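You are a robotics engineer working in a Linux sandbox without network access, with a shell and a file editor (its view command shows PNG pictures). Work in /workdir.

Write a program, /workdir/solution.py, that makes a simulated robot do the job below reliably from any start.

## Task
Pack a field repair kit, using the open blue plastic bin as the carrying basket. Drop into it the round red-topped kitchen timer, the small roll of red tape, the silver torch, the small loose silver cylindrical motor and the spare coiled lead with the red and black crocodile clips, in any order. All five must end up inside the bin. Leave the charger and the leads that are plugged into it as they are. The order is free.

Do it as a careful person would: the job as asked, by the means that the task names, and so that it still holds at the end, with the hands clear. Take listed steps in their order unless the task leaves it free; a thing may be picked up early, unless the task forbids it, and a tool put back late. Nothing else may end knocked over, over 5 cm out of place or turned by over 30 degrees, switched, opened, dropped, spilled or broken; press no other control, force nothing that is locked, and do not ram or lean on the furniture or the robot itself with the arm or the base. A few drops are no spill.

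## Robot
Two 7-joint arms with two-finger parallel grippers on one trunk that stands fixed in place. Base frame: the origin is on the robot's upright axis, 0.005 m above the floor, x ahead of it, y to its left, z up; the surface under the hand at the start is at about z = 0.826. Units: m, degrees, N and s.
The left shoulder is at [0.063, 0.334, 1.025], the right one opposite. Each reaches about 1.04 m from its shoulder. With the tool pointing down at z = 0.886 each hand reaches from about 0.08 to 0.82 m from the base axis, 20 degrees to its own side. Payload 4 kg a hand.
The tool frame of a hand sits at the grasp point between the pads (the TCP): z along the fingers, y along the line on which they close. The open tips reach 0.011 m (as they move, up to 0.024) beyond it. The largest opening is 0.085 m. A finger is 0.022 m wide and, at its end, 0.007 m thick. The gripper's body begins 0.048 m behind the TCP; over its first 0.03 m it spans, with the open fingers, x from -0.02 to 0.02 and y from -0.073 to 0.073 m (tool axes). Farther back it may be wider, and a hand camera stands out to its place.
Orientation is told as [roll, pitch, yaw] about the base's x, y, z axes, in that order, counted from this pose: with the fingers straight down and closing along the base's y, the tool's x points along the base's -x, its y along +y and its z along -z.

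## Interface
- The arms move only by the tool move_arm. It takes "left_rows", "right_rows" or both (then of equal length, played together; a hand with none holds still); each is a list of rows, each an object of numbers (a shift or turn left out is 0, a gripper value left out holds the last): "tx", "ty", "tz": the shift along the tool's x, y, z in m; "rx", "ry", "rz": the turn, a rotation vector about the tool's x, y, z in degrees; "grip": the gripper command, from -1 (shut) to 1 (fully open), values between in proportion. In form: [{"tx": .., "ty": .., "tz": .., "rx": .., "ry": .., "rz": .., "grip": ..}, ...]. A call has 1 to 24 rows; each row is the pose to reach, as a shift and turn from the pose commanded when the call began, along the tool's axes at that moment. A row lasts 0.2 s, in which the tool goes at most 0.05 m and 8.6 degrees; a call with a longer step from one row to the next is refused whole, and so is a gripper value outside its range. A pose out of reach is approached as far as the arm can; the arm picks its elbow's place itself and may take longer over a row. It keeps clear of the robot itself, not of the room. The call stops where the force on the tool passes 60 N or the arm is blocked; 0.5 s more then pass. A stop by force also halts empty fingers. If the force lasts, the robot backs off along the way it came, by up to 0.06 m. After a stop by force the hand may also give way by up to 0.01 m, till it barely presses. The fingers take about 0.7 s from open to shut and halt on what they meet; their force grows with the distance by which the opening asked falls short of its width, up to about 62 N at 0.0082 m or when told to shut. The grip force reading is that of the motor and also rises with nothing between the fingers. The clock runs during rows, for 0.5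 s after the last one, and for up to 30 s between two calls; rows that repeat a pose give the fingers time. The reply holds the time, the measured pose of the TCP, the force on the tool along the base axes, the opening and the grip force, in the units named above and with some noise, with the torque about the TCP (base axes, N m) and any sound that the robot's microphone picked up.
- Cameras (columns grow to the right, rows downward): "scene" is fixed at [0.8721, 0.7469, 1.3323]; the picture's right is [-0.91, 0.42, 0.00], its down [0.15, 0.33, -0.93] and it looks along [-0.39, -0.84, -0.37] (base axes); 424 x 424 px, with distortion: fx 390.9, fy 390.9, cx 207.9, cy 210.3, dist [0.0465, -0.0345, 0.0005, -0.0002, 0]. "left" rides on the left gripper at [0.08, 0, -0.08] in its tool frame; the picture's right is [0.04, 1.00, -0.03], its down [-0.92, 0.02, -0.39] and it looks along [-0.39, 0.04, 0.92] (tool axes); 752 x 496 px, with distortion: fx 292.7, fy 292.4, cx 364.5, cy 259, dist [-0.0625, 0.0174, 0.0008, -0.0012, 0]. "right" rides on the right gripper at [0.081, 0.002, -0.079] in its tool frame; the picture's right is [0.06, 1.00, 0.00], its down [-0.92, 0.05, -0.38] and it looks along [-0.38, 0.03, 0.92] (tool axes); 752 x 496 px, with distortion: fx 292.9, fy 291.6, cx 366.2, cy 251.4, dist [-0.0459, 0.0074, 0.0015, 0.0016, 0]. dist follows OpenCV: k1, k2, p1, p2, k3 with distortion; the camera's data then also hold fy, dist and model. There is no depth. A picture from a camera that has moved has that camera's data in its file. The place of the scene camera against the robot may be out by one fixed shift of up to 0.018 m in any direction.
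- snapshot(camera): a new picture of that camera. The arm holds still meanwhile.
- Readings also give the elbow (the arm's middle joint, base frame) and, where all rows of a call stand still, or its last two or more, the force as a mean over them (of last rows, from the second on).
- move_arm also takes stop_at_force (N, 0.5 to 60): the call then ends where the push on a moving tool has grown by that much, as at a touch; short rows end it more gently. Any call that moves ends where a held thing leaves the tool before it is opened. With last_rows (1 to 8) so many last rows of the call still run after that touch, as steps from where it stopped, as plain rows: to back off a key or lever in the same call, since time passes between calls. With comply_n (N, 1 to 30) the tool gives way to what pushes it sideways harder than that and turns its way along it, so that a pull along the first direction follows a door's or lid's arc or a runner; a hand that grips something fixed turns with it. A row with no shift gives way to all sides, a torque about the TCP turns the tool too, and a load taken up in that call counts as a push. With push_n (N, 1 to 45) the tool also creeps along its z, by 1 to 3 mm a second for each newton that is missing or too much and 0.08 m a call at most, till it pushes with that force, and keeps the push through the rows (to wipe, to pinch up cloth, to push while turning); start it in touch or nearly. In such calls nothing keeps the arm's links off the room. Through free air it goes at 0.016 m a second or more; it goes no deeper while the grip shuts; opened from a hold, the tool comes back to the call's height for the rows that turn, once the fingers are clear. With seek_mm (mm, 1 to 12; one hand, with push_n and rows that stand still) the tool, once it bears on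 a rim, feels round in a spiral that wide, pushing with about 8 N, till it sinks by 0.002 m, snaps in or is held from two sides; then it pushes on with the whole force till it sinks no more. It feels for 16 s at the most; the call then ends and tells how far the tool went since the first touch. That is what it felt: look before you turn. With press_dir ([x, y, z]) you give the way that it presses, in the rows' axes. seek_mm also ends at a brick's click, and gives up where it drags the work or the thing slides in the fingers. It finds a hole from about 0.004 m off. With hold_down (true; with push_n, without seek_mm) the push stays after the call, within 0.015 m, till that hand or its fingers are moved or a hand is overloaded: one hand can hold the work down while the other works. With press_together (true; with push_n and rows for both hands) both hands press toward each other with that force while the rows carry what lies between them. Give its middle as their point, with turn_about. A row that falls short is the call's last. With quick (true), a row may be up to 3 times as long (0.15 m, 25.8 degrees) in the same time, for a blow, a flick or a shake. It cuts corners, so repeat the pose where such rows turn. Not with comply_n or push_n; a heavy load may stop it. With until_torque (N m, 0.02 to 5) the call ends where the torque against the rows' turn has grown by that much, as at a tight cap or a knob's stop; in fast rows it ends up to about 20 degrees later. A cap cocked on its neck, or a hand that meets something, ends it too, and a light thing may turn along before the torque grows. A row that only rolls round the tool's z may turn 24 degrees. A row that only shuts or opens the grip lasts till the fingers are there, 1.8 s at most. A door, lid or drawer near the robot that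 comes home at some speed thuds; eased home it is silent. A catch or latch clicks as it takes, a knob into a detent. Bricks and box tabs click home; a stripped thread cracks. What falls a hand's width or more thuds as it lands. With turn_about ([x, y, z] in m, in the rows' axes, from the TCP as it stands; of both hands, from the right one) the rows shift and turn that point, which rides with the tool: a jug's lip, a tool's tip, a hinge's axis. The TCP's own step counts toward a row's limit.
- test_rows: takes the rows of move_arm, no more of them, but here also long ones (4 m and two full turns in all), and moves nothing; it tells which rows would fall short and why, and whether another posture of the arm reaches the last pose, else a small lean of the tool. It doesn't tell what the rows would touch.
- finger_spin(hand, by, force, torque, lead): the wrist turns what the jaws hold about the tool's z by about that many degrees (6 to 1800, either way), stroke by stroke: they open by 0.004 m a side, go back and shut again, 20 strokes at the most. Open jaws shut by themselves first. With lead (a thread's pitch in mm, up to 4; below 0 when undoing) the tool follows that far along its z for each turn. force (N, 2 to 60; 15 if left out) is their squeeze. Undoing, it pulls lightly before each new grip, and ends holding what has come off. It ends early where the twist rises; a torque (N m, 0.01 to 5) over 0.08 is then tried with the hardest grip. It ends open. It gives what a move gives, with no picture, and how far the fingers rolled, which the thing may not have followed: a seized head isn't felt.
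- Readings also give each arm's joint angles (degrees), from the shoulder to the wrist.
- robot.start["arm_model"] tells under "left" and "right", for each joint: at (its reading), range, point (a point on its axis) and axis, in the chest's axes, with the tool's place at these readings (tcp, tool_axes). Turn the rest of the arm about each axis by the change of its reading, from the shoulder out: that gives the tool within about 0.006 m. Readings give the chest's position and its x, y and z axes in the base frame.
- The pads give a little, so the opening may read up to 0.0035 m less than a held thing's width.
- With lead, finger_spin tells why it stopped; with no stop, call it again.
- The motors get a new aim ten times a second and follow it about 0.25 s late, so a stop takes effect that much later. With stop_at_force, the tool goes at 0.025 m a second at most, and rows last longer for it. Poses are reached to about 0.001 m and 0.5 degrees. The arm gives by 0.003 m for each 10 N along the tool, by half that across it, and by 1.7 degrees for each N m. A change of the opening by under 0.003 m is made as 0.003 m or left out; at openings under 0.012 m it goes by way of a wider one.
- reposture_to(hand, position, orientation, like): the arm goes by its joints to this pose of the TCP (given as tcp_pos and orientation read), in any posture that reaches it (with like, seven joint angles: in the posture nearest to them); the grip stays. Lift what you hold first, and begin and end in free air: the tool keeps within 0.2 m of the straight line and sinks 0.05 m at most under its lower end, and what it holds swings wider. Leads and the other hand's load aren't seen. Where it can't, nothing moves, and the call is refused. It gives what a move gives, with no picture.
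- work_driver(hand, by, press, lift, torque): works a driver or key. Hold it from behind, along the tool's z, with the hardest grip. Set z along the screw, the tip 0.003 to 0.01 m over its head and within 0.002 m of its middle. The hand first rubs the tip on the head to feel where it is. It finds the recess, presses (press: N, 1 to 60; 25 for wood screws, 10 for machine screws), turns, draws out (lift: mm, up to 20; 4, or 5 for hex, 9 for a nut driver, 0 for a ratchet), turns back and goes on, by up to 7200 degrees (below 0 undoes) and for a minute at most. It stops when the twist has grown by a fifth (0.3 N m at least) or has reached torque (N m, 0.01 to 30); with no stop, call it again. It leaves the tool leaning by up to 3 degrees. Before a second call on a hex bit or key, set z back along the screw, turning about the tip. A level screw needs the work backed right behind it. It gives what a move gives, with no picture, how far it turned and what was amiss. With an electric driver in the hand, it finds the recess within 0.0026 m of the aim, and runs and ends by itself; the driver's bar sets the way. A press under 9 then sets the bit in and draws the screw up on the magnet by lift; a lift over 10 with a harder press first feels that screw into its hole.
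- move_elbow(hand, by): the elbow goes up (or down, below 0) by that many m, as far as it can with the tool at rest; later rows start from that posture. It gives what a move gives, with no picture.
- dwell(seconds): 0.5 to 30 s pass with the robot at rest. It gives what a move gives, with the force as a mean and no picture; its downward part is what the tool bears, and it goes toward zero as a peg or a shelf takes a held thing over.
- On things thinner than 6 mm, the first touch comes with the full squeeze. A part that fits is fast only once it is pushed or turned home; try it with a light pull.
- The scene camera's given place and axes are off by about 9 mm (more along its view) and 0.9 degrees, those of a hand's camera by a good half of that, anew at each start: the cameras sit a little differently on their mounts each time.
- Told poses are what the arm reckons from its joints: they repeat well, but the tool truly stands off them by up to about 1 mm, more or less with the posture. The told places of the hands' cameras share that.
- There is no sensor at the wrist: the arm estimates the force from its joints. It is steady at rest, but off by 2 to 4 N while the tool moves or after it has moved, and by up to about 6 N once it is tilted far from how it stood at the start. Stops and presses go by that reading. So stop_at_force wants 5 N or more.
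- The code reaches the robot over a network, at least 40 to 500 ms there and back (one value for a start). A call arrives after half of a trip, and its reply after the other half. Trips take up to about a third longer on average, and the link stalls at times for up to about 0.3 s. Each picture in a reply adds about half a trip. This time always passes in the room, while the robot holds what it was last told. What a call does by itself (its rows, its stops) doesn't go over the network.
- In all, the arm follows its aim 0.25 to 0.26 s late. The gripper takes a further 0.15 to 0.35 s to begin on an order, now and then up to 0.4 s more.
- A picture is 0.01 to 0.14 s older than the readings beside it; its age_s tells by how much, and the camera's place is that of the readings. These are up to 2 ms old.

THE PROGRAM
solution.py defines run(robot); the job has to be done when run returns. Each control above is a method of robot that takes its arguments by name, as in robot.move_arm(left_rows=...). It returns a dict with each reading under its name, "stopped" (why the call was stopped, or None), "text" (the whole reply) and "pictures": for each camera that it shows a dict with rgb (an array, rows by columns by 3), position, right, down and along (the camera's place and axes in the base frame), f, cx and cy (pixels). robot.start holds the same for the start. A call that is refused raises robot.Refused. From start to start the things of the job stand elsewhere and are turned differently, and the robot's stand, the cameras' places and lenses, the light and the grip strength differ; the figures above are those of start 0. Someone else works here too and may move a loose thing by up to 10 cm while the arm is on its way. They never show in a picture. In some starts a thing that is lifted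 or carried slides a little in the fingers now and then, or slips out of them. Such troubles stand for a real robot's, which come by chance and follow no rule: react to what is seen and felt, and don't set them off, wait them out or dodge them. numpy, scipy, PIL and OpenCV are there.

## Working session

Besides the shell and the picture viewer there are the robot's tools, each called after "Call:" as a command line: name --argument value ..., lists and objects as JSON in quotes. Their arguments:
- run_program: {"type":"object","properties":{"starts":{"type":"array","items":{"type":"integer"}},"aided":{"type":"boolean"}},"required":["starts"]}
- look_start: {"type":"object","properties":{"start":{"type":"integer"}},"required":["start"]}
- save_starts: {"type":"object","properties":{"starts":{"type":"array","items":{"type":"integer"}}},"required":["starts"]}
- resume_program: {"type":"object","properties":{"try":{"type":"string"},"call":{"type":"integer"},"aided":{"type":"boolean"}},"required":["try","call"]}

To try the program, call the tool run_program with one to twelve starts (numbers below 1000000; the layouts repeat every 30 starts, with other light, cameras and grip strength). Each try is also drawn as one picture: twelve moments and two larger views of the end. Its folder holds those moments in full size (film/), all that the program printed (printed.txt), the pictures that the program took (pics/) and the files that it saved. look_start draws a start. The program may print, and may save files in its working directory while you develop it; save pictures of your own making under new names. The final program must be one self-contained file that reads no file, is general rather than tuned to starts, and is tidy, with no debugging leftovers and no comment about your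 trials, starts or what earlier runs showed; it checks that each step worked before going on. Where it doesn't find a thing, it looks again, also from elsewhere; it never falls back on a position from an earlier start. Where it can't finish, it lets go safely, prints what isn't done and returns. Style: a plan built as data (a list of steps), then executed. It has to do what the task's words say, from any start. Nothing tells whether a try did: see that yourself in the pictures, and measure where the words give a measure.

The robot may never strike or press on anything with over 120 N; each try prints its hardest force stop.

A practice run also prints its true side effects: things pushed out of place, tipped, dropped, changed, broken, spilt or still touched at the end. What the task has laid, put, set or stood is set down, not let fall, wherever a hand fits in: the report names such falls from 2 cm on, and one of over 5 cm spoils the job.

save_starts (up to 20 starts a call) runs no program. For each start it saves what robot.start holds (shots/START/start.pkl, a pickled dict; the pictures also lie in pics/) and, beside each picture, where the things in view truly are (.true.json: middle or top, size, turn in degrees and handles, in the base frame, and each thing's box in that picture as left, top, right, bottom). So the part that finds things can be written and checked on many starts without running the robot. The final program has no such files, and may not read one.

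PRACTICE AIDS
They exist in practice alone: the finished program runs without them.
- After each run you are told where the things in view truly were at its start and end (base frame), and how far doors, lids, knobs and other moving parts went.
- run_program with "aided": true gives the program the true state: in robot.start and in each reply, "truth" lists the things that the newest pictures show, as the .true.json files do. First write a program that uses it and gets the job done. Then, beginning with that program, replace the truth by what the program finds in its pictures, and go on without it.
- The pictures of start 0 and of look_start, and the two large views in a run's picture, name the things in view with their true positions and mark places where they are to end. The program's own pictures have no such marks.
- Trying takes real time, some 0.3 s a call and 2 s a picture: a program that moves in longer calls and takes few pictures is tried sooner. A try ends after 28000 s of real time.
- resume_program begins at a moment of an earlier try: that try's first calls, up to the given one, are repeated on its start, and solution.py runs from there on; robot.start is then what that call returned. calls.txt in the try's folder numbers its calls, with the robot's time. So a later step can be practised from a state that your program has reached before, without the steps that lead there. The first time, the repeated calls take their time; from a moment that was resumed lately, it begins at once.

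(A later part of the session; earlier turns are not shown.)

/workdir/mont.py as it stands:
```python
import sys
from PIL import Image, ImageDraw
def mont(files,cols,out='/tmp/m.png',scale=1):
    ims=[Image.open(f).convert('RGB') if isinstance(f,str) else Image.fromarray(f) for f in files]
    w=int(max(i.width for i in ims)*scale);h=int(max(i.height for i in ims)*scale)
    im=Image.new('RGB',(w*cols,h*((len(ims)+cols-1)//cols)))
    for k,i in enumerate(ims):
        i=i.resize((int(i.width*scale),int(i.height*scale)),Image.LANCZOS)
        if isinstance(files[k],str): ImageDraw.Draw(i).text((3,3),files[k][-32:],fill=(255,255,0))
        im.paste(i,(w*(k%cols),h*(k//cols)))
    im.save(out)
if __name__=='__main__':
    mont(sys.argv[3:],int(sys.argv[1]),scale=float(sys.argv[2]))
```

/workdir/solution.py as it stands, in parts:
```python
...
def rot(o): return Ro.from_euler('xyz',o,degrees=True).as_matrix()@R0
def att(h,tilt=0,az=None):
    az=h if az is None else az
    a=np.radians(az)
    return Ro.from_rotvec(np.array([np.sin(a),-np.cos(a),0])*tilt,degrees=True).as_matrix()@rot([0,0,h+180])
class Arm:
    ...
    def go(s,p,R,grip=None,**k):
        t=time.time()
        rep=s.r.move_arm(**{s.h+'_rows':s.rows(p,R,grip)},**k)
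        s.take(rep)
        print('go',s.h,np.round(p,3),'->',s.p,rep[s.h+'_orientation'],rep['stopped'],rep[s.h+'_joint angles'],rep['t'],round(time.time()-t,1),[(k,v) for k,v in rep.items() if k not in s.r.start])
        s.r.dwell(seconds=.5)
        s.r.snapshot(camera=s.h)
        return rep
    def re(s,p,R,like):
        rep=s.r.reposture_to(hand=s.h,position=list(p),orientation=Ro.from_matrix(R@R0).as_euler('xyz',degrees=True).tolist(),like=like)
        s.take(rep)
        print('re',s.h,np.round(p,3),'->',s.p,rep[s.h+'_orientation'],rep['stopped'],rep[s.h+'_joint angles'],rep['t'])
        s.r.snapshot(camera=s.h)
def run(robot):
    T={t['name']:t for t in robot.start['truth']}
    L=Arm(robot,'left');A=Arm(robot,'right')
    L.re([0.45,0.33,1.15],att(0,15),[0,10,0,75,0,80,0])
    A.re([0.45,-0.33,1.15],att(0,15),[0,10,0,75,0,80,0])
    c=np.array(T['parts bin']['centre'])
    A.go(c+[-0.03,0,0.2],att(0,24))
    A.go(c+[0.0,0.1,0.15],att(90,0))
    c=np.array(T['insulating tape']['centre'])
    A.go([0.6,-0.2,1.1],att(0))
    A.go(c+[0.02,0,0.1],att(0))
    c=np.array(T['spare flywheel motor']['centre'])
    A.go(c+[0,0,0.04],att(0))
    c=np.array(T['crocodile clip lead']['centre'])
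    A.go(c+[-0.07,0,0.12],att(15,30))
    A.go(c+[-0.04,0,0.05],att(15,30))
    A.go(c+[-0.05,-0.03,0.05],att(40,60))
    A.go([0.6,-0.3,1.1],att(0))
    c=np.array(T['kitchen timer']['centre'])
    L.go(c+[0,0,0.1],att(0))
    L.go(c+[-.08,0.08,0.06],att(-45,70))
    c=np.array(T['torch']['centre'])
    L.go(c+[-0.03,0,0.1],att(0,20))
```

View /tmp/m1.png

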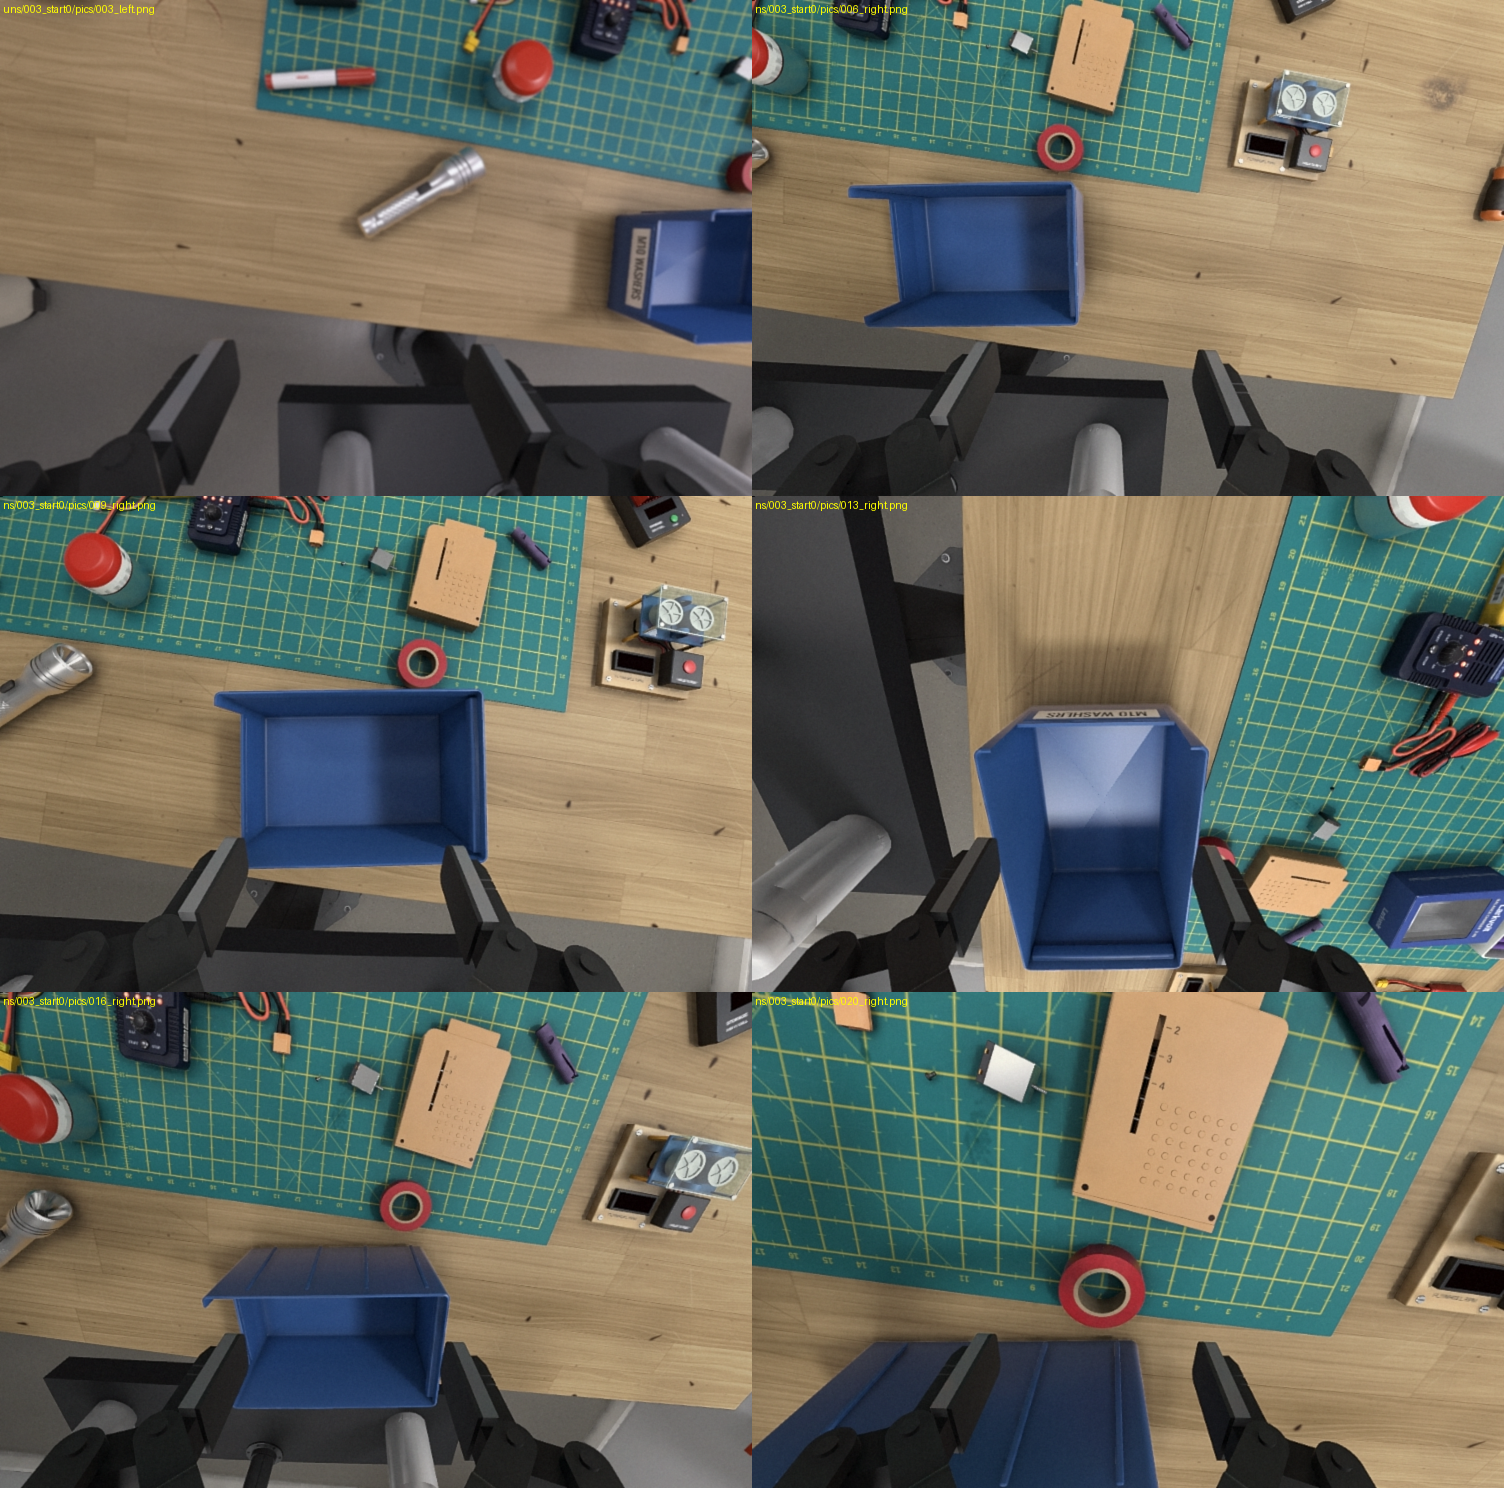

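View /tmp/m.png

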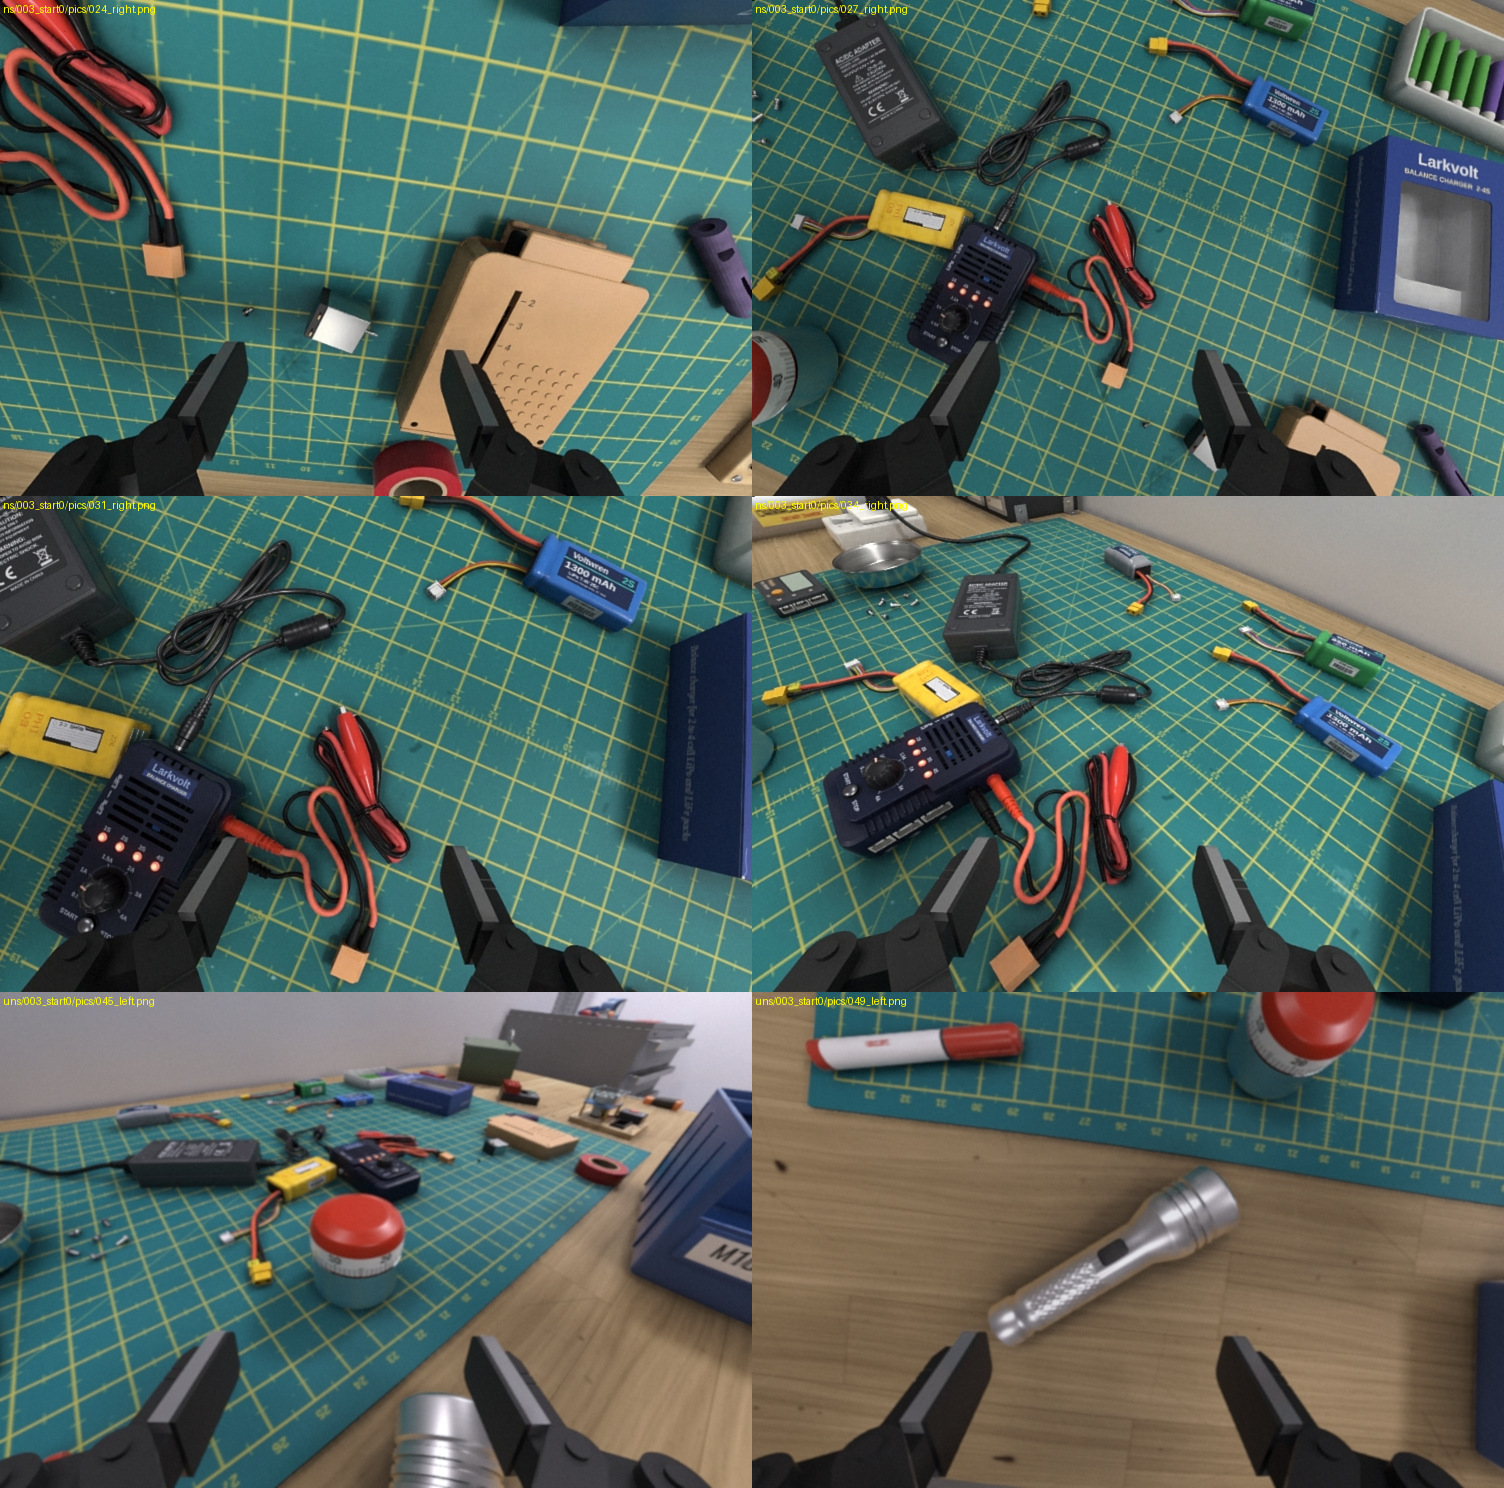

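```bash
cd /workdir && cat > dv.py <<'E'
import json,numpy as np,cv2
from PIL import Image
def load(f):
    f=f.replace('.png','').replace('.json','')
    d=json.load(open(f+'.json'))
    for k in ('position','right','down','along','dist'): d[k]=np.array(d[k],float)
    d['rgb']=np.array(Image.open(f+'.png').convert('RGB'))
    return d
def proj(c,P):
    q=(np.asarray(P,float)-c['position'])@np.c_[c['right'],c['down'],c['along']]
    x=q[...,0]/q[...,2];y=q[...,1]/q[...,2];k1,k2,p1,p2,k3=c['dist'];r=x*x+y*y
    g=1+k1*r+k2*r*r
    return np.stack([c['f']*(x*g+2*p1*x*y+p2*(r+2*x*x))+c['cx'],c['fy']*(y*g+p1*(r+2*y*y)+2*p2*x*y)+c['cy']],-1)
def ortho(c,ctr,half,res):
    n=int(2*half/res); a=half-(np.arange(n)+.5)*res
    X,Y=np.meshgrid(ctr[0]+a,ctr[1]+a,indexing='ij')
    uv=proj(c,np.stack([X,Y,np.full_like(X,ctr[2])],-1)).astype(np.float32)
    return cv2.remap(c['rgb'],uv[...,0],uv[...,1],cv2.INTER_CUBIC)
E
python3 - <<'E'
from dv import *
from mont import mont
o=[]
for f,c in (('027_right',[.864,-.097,.836]),('031_right',[.864,-.097,.836]),('034_right',[.864,-.097,.836]),('024_right',[.736,-.208,.845])):
    im=ortho(load('runs/003_start0/pics/'+f),c,.08,.0002)
    for k in range(0,800,50):
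        for j in range(0,800,50): cv2.circle(im,(k,j),2 if (k,j)!=(400,400) else 5,(255,255,255),-1)
    o.append(im)
mont(o,2,scale=.9)
E
```

```text
(no output)
```

View /tmp/m.png

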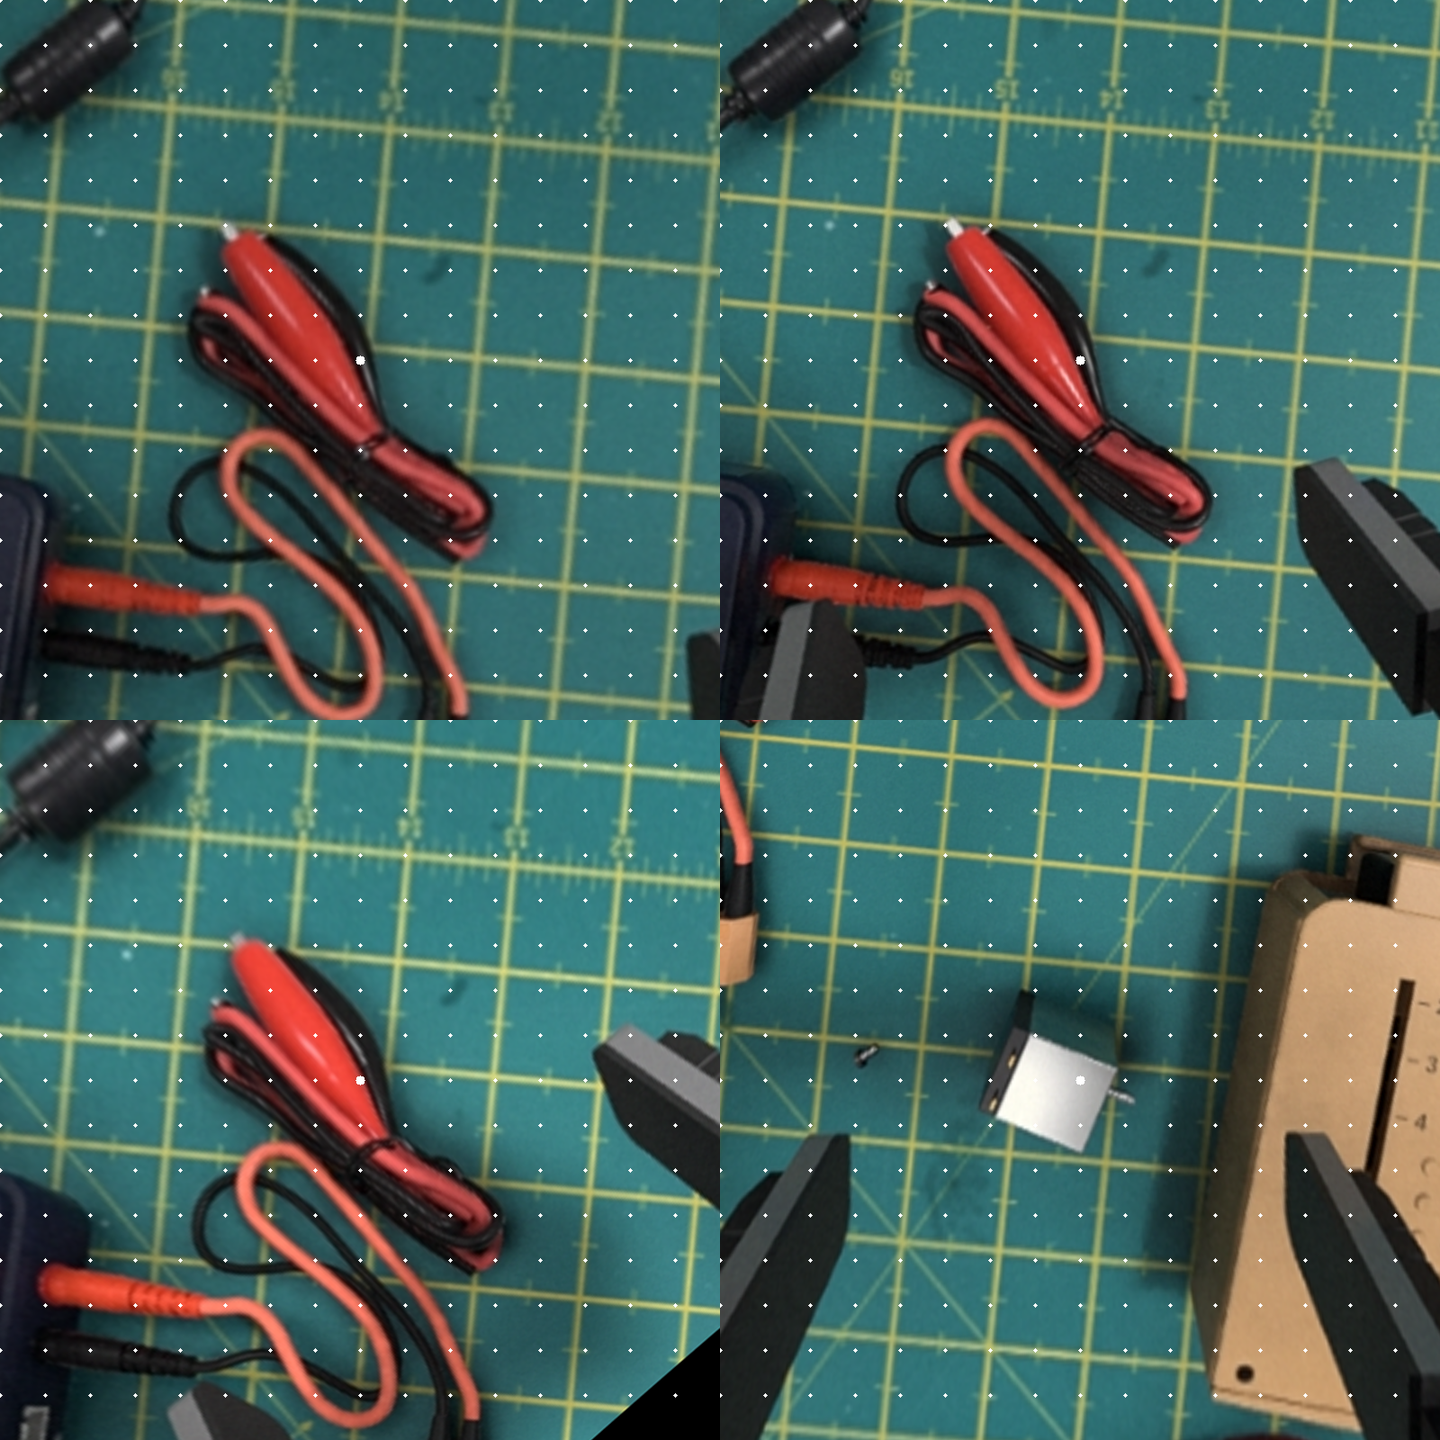

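```bash
cd /workdir && python3 - <<'E'
s=open('solution.py').read()
s=s[:s.index('def run')]
s=s.replace("        print('go'","        0 and print('go'")
open('explore_lib.py','w').write(s)
s+='''
def run(robot):
    T={t['name']:t for t in robot.start['truth']}
    L=Arm(robot,'left');A=Arm(robot,'right')
    L.re([0.45,0.33,1.15],att(0,15),[0,10,0,75,0,80,0])
    A.re([0.45,-0.33,1.15],att(0,15),[0,10,0,75,0,80,0])
    A.go([.62,-.15,1.1],att(0,24))
    A.go([.65,-.1,1.08],att(70,5))
    A.go([.62,-.3,1.06],att(60,40))
    A.go([.6,-.1,1.08],att(-60,15))
    A.go([.5,-.1,1.1],att(-120,0))
    A.go([.46,.1,1.03],att(-90,40))
    A.go([.35,-.2,1.05],att(0,35))
    A.go([.5,-.15,1.1],att(30,50))
    A.go([.5,-.15,1.15],att(60,113))
    c=np.array([.5,-.15,1.15])+np.array([.5,.866,0])*.2
    for h,g in ((60,1),(60,.4),(60,-.3),(60,-1),(-30,1),(-120,1)):
        L.go(c+[0,0,-.03],att(h),g)
        L.go(c+[0,0,-.03],att(h),g)
        robot.snapshot(camera='right')
        print(L.p.tolist(),L.rep['left_orientation'],L.rep['left_opening'])
'''
open('solution.py','w').write(s)
E
```

```text
(no output)
```

Call:
run_program --starts '[0]' --aided true

```text
start 0: the program ran to its end; ended at 82 s after 73 calls; force stops 0; side effects: none; picture: runs/004_start0/film.png
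truly, at the start (base frame, m): crocodile clip lead middle [0.864, -0.097, 0.836], turned -96.0 degrees; parts bin middle [0.463, -0.18, 0.888], turned -177.0 degrees; torch middle [0.54, 0.247, 0.849], turned -58.0 degrees; kitchen timer middle [0.695, 0.131, 0.847], turned 140.0 degrees; insulating tape middle [0.601, -0.261, 0.838], turned 109.0 degrees; spare flywheel motor middle [0.736, -0.208, 0.837], turned 67.0 degrees; timer dial middle [0.695, 0.131, 0.878], turned to 0.0 degrees (shut 0.0, open 355.0)
truly, at the end (base frame, m): crocodile clip lead middle [0.864, -0.097, 0.836], turned -96.0 degrees; parts bin middle [0.463, -0.18, 0.888], turned -177.0 degrees; torch middle [0.54, 0.247, 0.849], turned -58.0 degrees; kitchen timer middle [0.695, 0.131, 0.847], turned 140.0 degrees; insulating tape middle [0.601, -0.261, 0.838], turned 109.0 degrees; spare flywheel motor middle [0.736, -0.208, 0.837], turned 67.0 degrees; timer dial middle [0.695, 0.131, 0.878], turned to 0.0 degrees (shut 0.0, open 355.0); charger start button middle [0.758, 0.011, 0.858], slid to -0.0 (shut 0.0, open 0.002); charge current dial middle [0.776, 0.009, 0.862], turned to 50.0 degrees (shut 0.0, open 250.0); balance charger middle [0.795, 0.006, 0.843], turned -99.0 degrees; black banana plug middle [0.805, -0.037, 0.842], turned -9.0 degrees; yellow pack main plug middle [0.747, 0.183, 0.833], turned 65.0 degrees; red banana plug middle [0.819, -0.039, 0.842], turned -9.0 degrees; charge lead connector middle [0.774, -0.119, 0.833], turned -96.0 degrees; yellow pack black wire middle [0.798, 0.15, 0.834]; yellow pack red wire middle [0.801, 0.152, 0.834]
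truly, parts that move: timer dial turns from 0 (shut) to 355 (open) degrees: 0 at the start, 0 to 0 on the way, 0 at the end; left flywheel turns from 0 (shut) to 360 (open) degrees: 0 at the start, 0 to 0 on the way, 0 at the end; rev button slides from 0 (shut) to 2 (open) mm: -0 at the start, -0 to -0 on the way, -0 at the end; right flywheel turns from 0 (shut) to 360 (open) degrees: 0 at the start, 0 to 0 on the way, 0 at the end; magazine follower slides from 0 (shut) to 69 (open) mm: -0 at the start, -0 to -0 on the way, -0 at the end; charger start button slides from 0 (shut) to 2 (open) mm: -0 at the start, -0 to -0 on the way, -0 at the end; charge current dial turns from 0 (shut) to 250 (open) degrees: 50 at the start, 50 to 50 on the way, 50 at the end; upper feed lip turns from 0 (shut) to 10 (open) degrees: -0 at the start, -0 to -0 on the way, -0 at the end
re left [0.45 0.33 1.15] -> [0.4502 0.3303 1.15  ] [0.0, 14.9, -179.8] None [5.3, -0.7, 5.5, 90.0, 0.0, 75.7, 0.0] 7.8
re right [ 0.45 -0.33  1.15] -> [ 0.4502 -0.3297  1.1499] [0.1, 14.9, -179.8] None [11.1, -0.9, 11.1, 90.2, 0.2, 75.7, 0.2] 16.1
[0.5953, 0.0286, 1.1197] [0.4, 0.1, -121.1] 0.0853
[0.5961, 0.027, 1.1191] [0.9, 0.2, -120.6] 0.0592
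[0.5964, 0.0263, 1.118] [0.9, 0.2, -120.6] 0.0304
[0.5971, 0.0252, 1.1169] [0.9, 0.2, -120.1] 0.0
[0.5968, 0.0258, 1.1177] [0.6, 0.5, -175.1] 0.0853
[0.5967, 0.0251, 1.1168] [0.0, 0.9, 114.5] 0.0853
```

```bash
cd /workdir && ls runs/004_start0/pics/*right.png | xargs -n1 basename | tr '\n' ' '; python3 mont.py 3 0.75 $(ls runs/004_start0/pics/*right.png | grep -v 000_ | sed -n '2,9p;11,14p')
```

```text
000_right.png 006_right.png 009_right.png 013_right.png 016_right.png 020_right.png 023_right.png 027_right.png 031_right.png 034_right.png 038_right.png 046_right.png 054_right.png 062_right.png 069_right.png 077_right.png 085_right.png 
```

View /tmp/m.png

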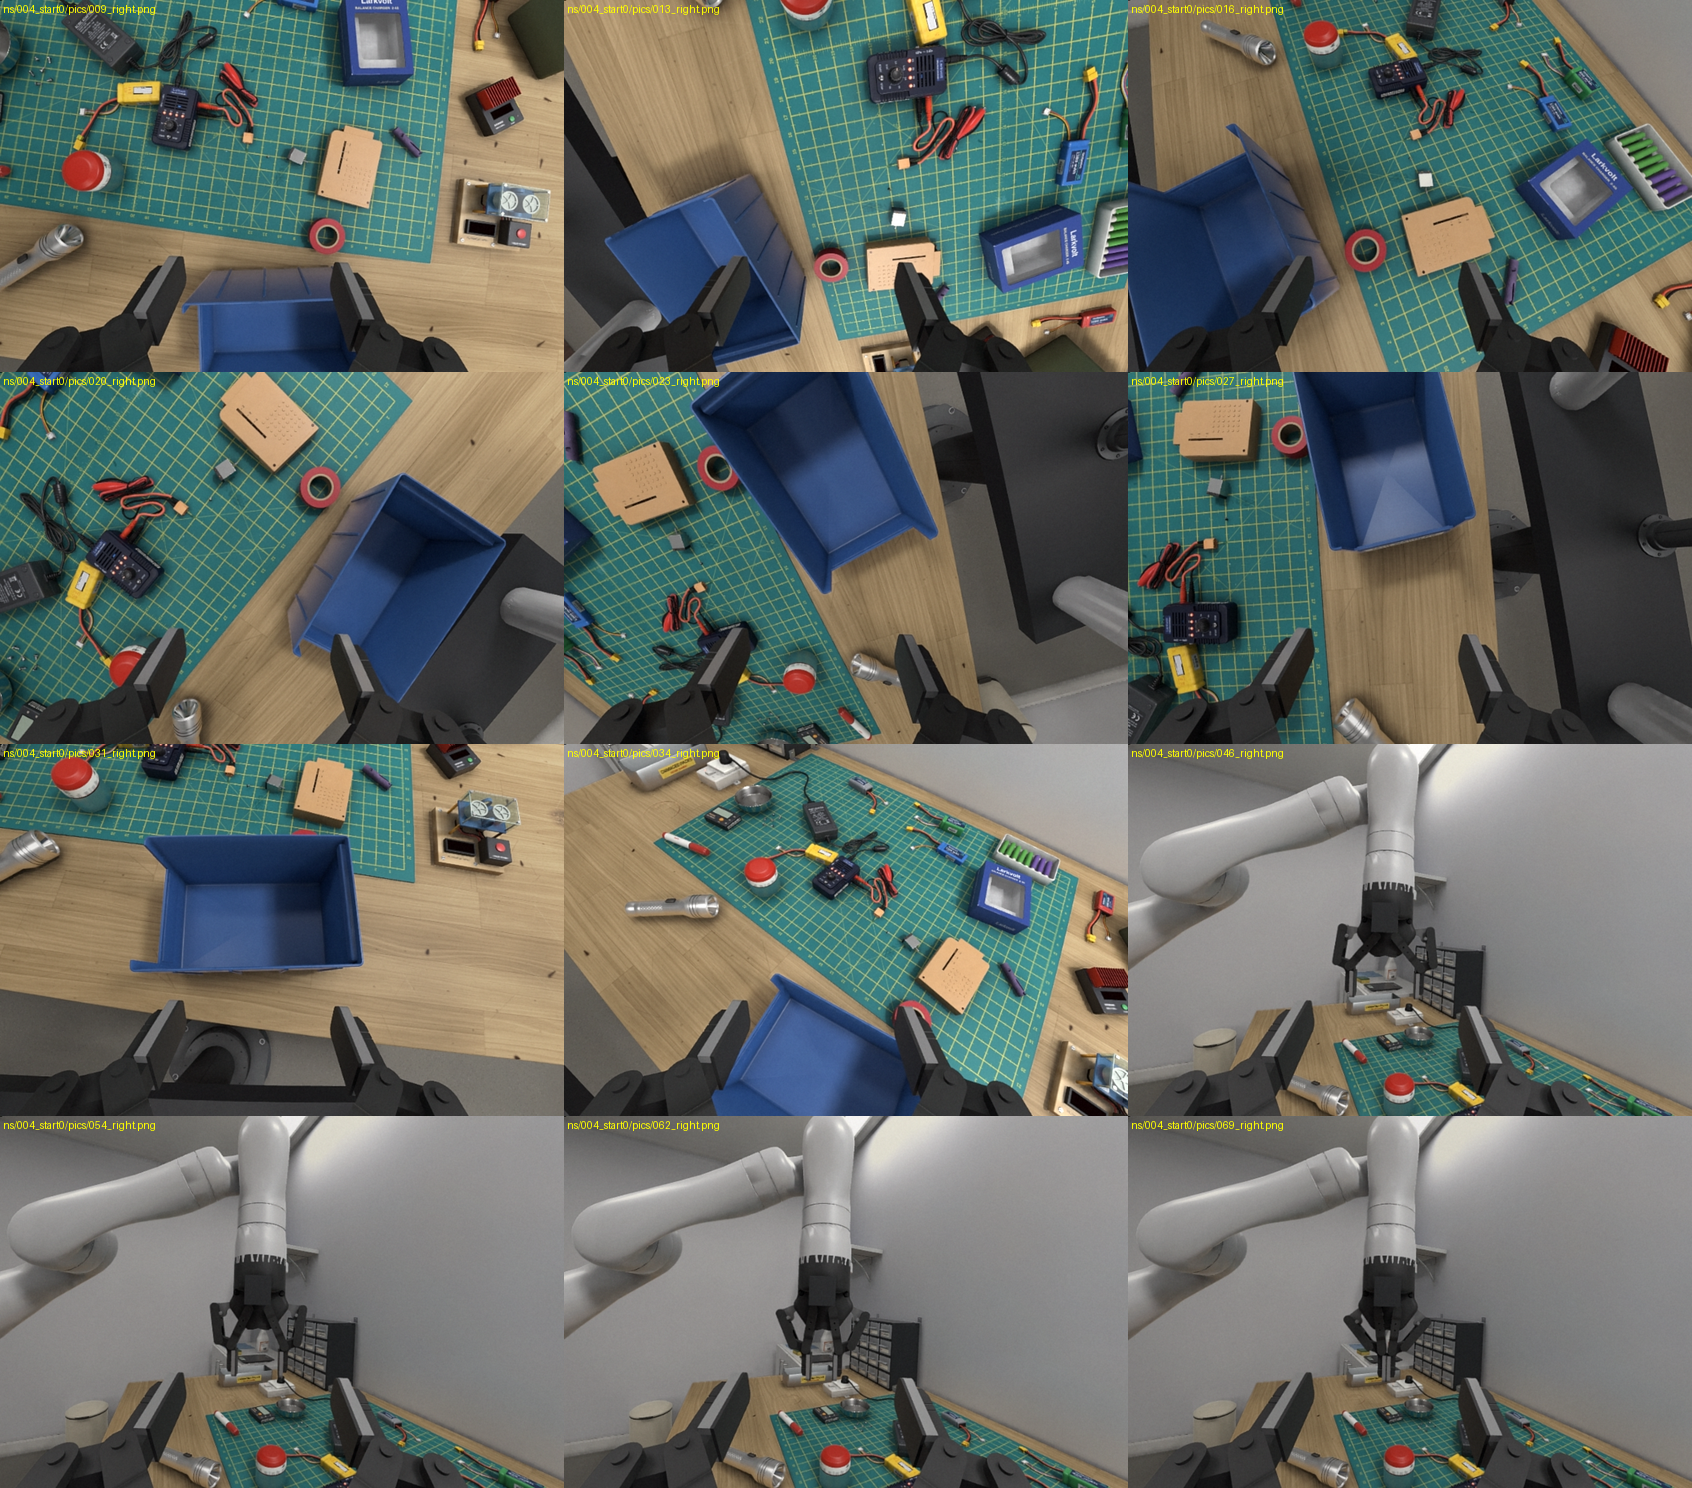

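```bash
cd /workdir && python3 - <<'E'
from dv import *
from explore_lib import rot
from mont import mont
o=[]
for f,p,e,ax in (('046',[0.5953, 0.0286, 1.1197],[0.4, 0.1, -121.1],1),('062',[0.5964, 0.0263, 1.118],[0.9, 0.2, -120.6],1),('077',[0.5968, 0.0258, 1.1177],[0.6, 0.5, -175.1],0),('085',[0.5967, 0.0251, 1.1168],[0.0, 0.9, 114.5],0)):
    c=load(f'runs/004_start0/pics/{f}_right');R=rot(e)
    a=(np.arange(700)-350)*.0004;z=(np.arange(700)-600)*.0004
    P=np.array(p)+a[None,:,None]*R[:,ax]+z[:,None,None]*R[:,2]
    uv=proj(c,P).astype(np.float32)
    im=cv2.remap(c['rgb'],uv[...,0],uv[...,1],cv2.INTER_CUBIC)
    im=(255*(im/255)**.6).astype(np.uint8)
    for k in range(0,700,50):
        for j in range(0,700,50): cv2.circle(im,(k,j),2 if (k,j)!=(350,600) else 5,(255,0,0),-1)
    o.append(im)
mont(o,2,scale=.9)
E
```

```text
(no output)
```

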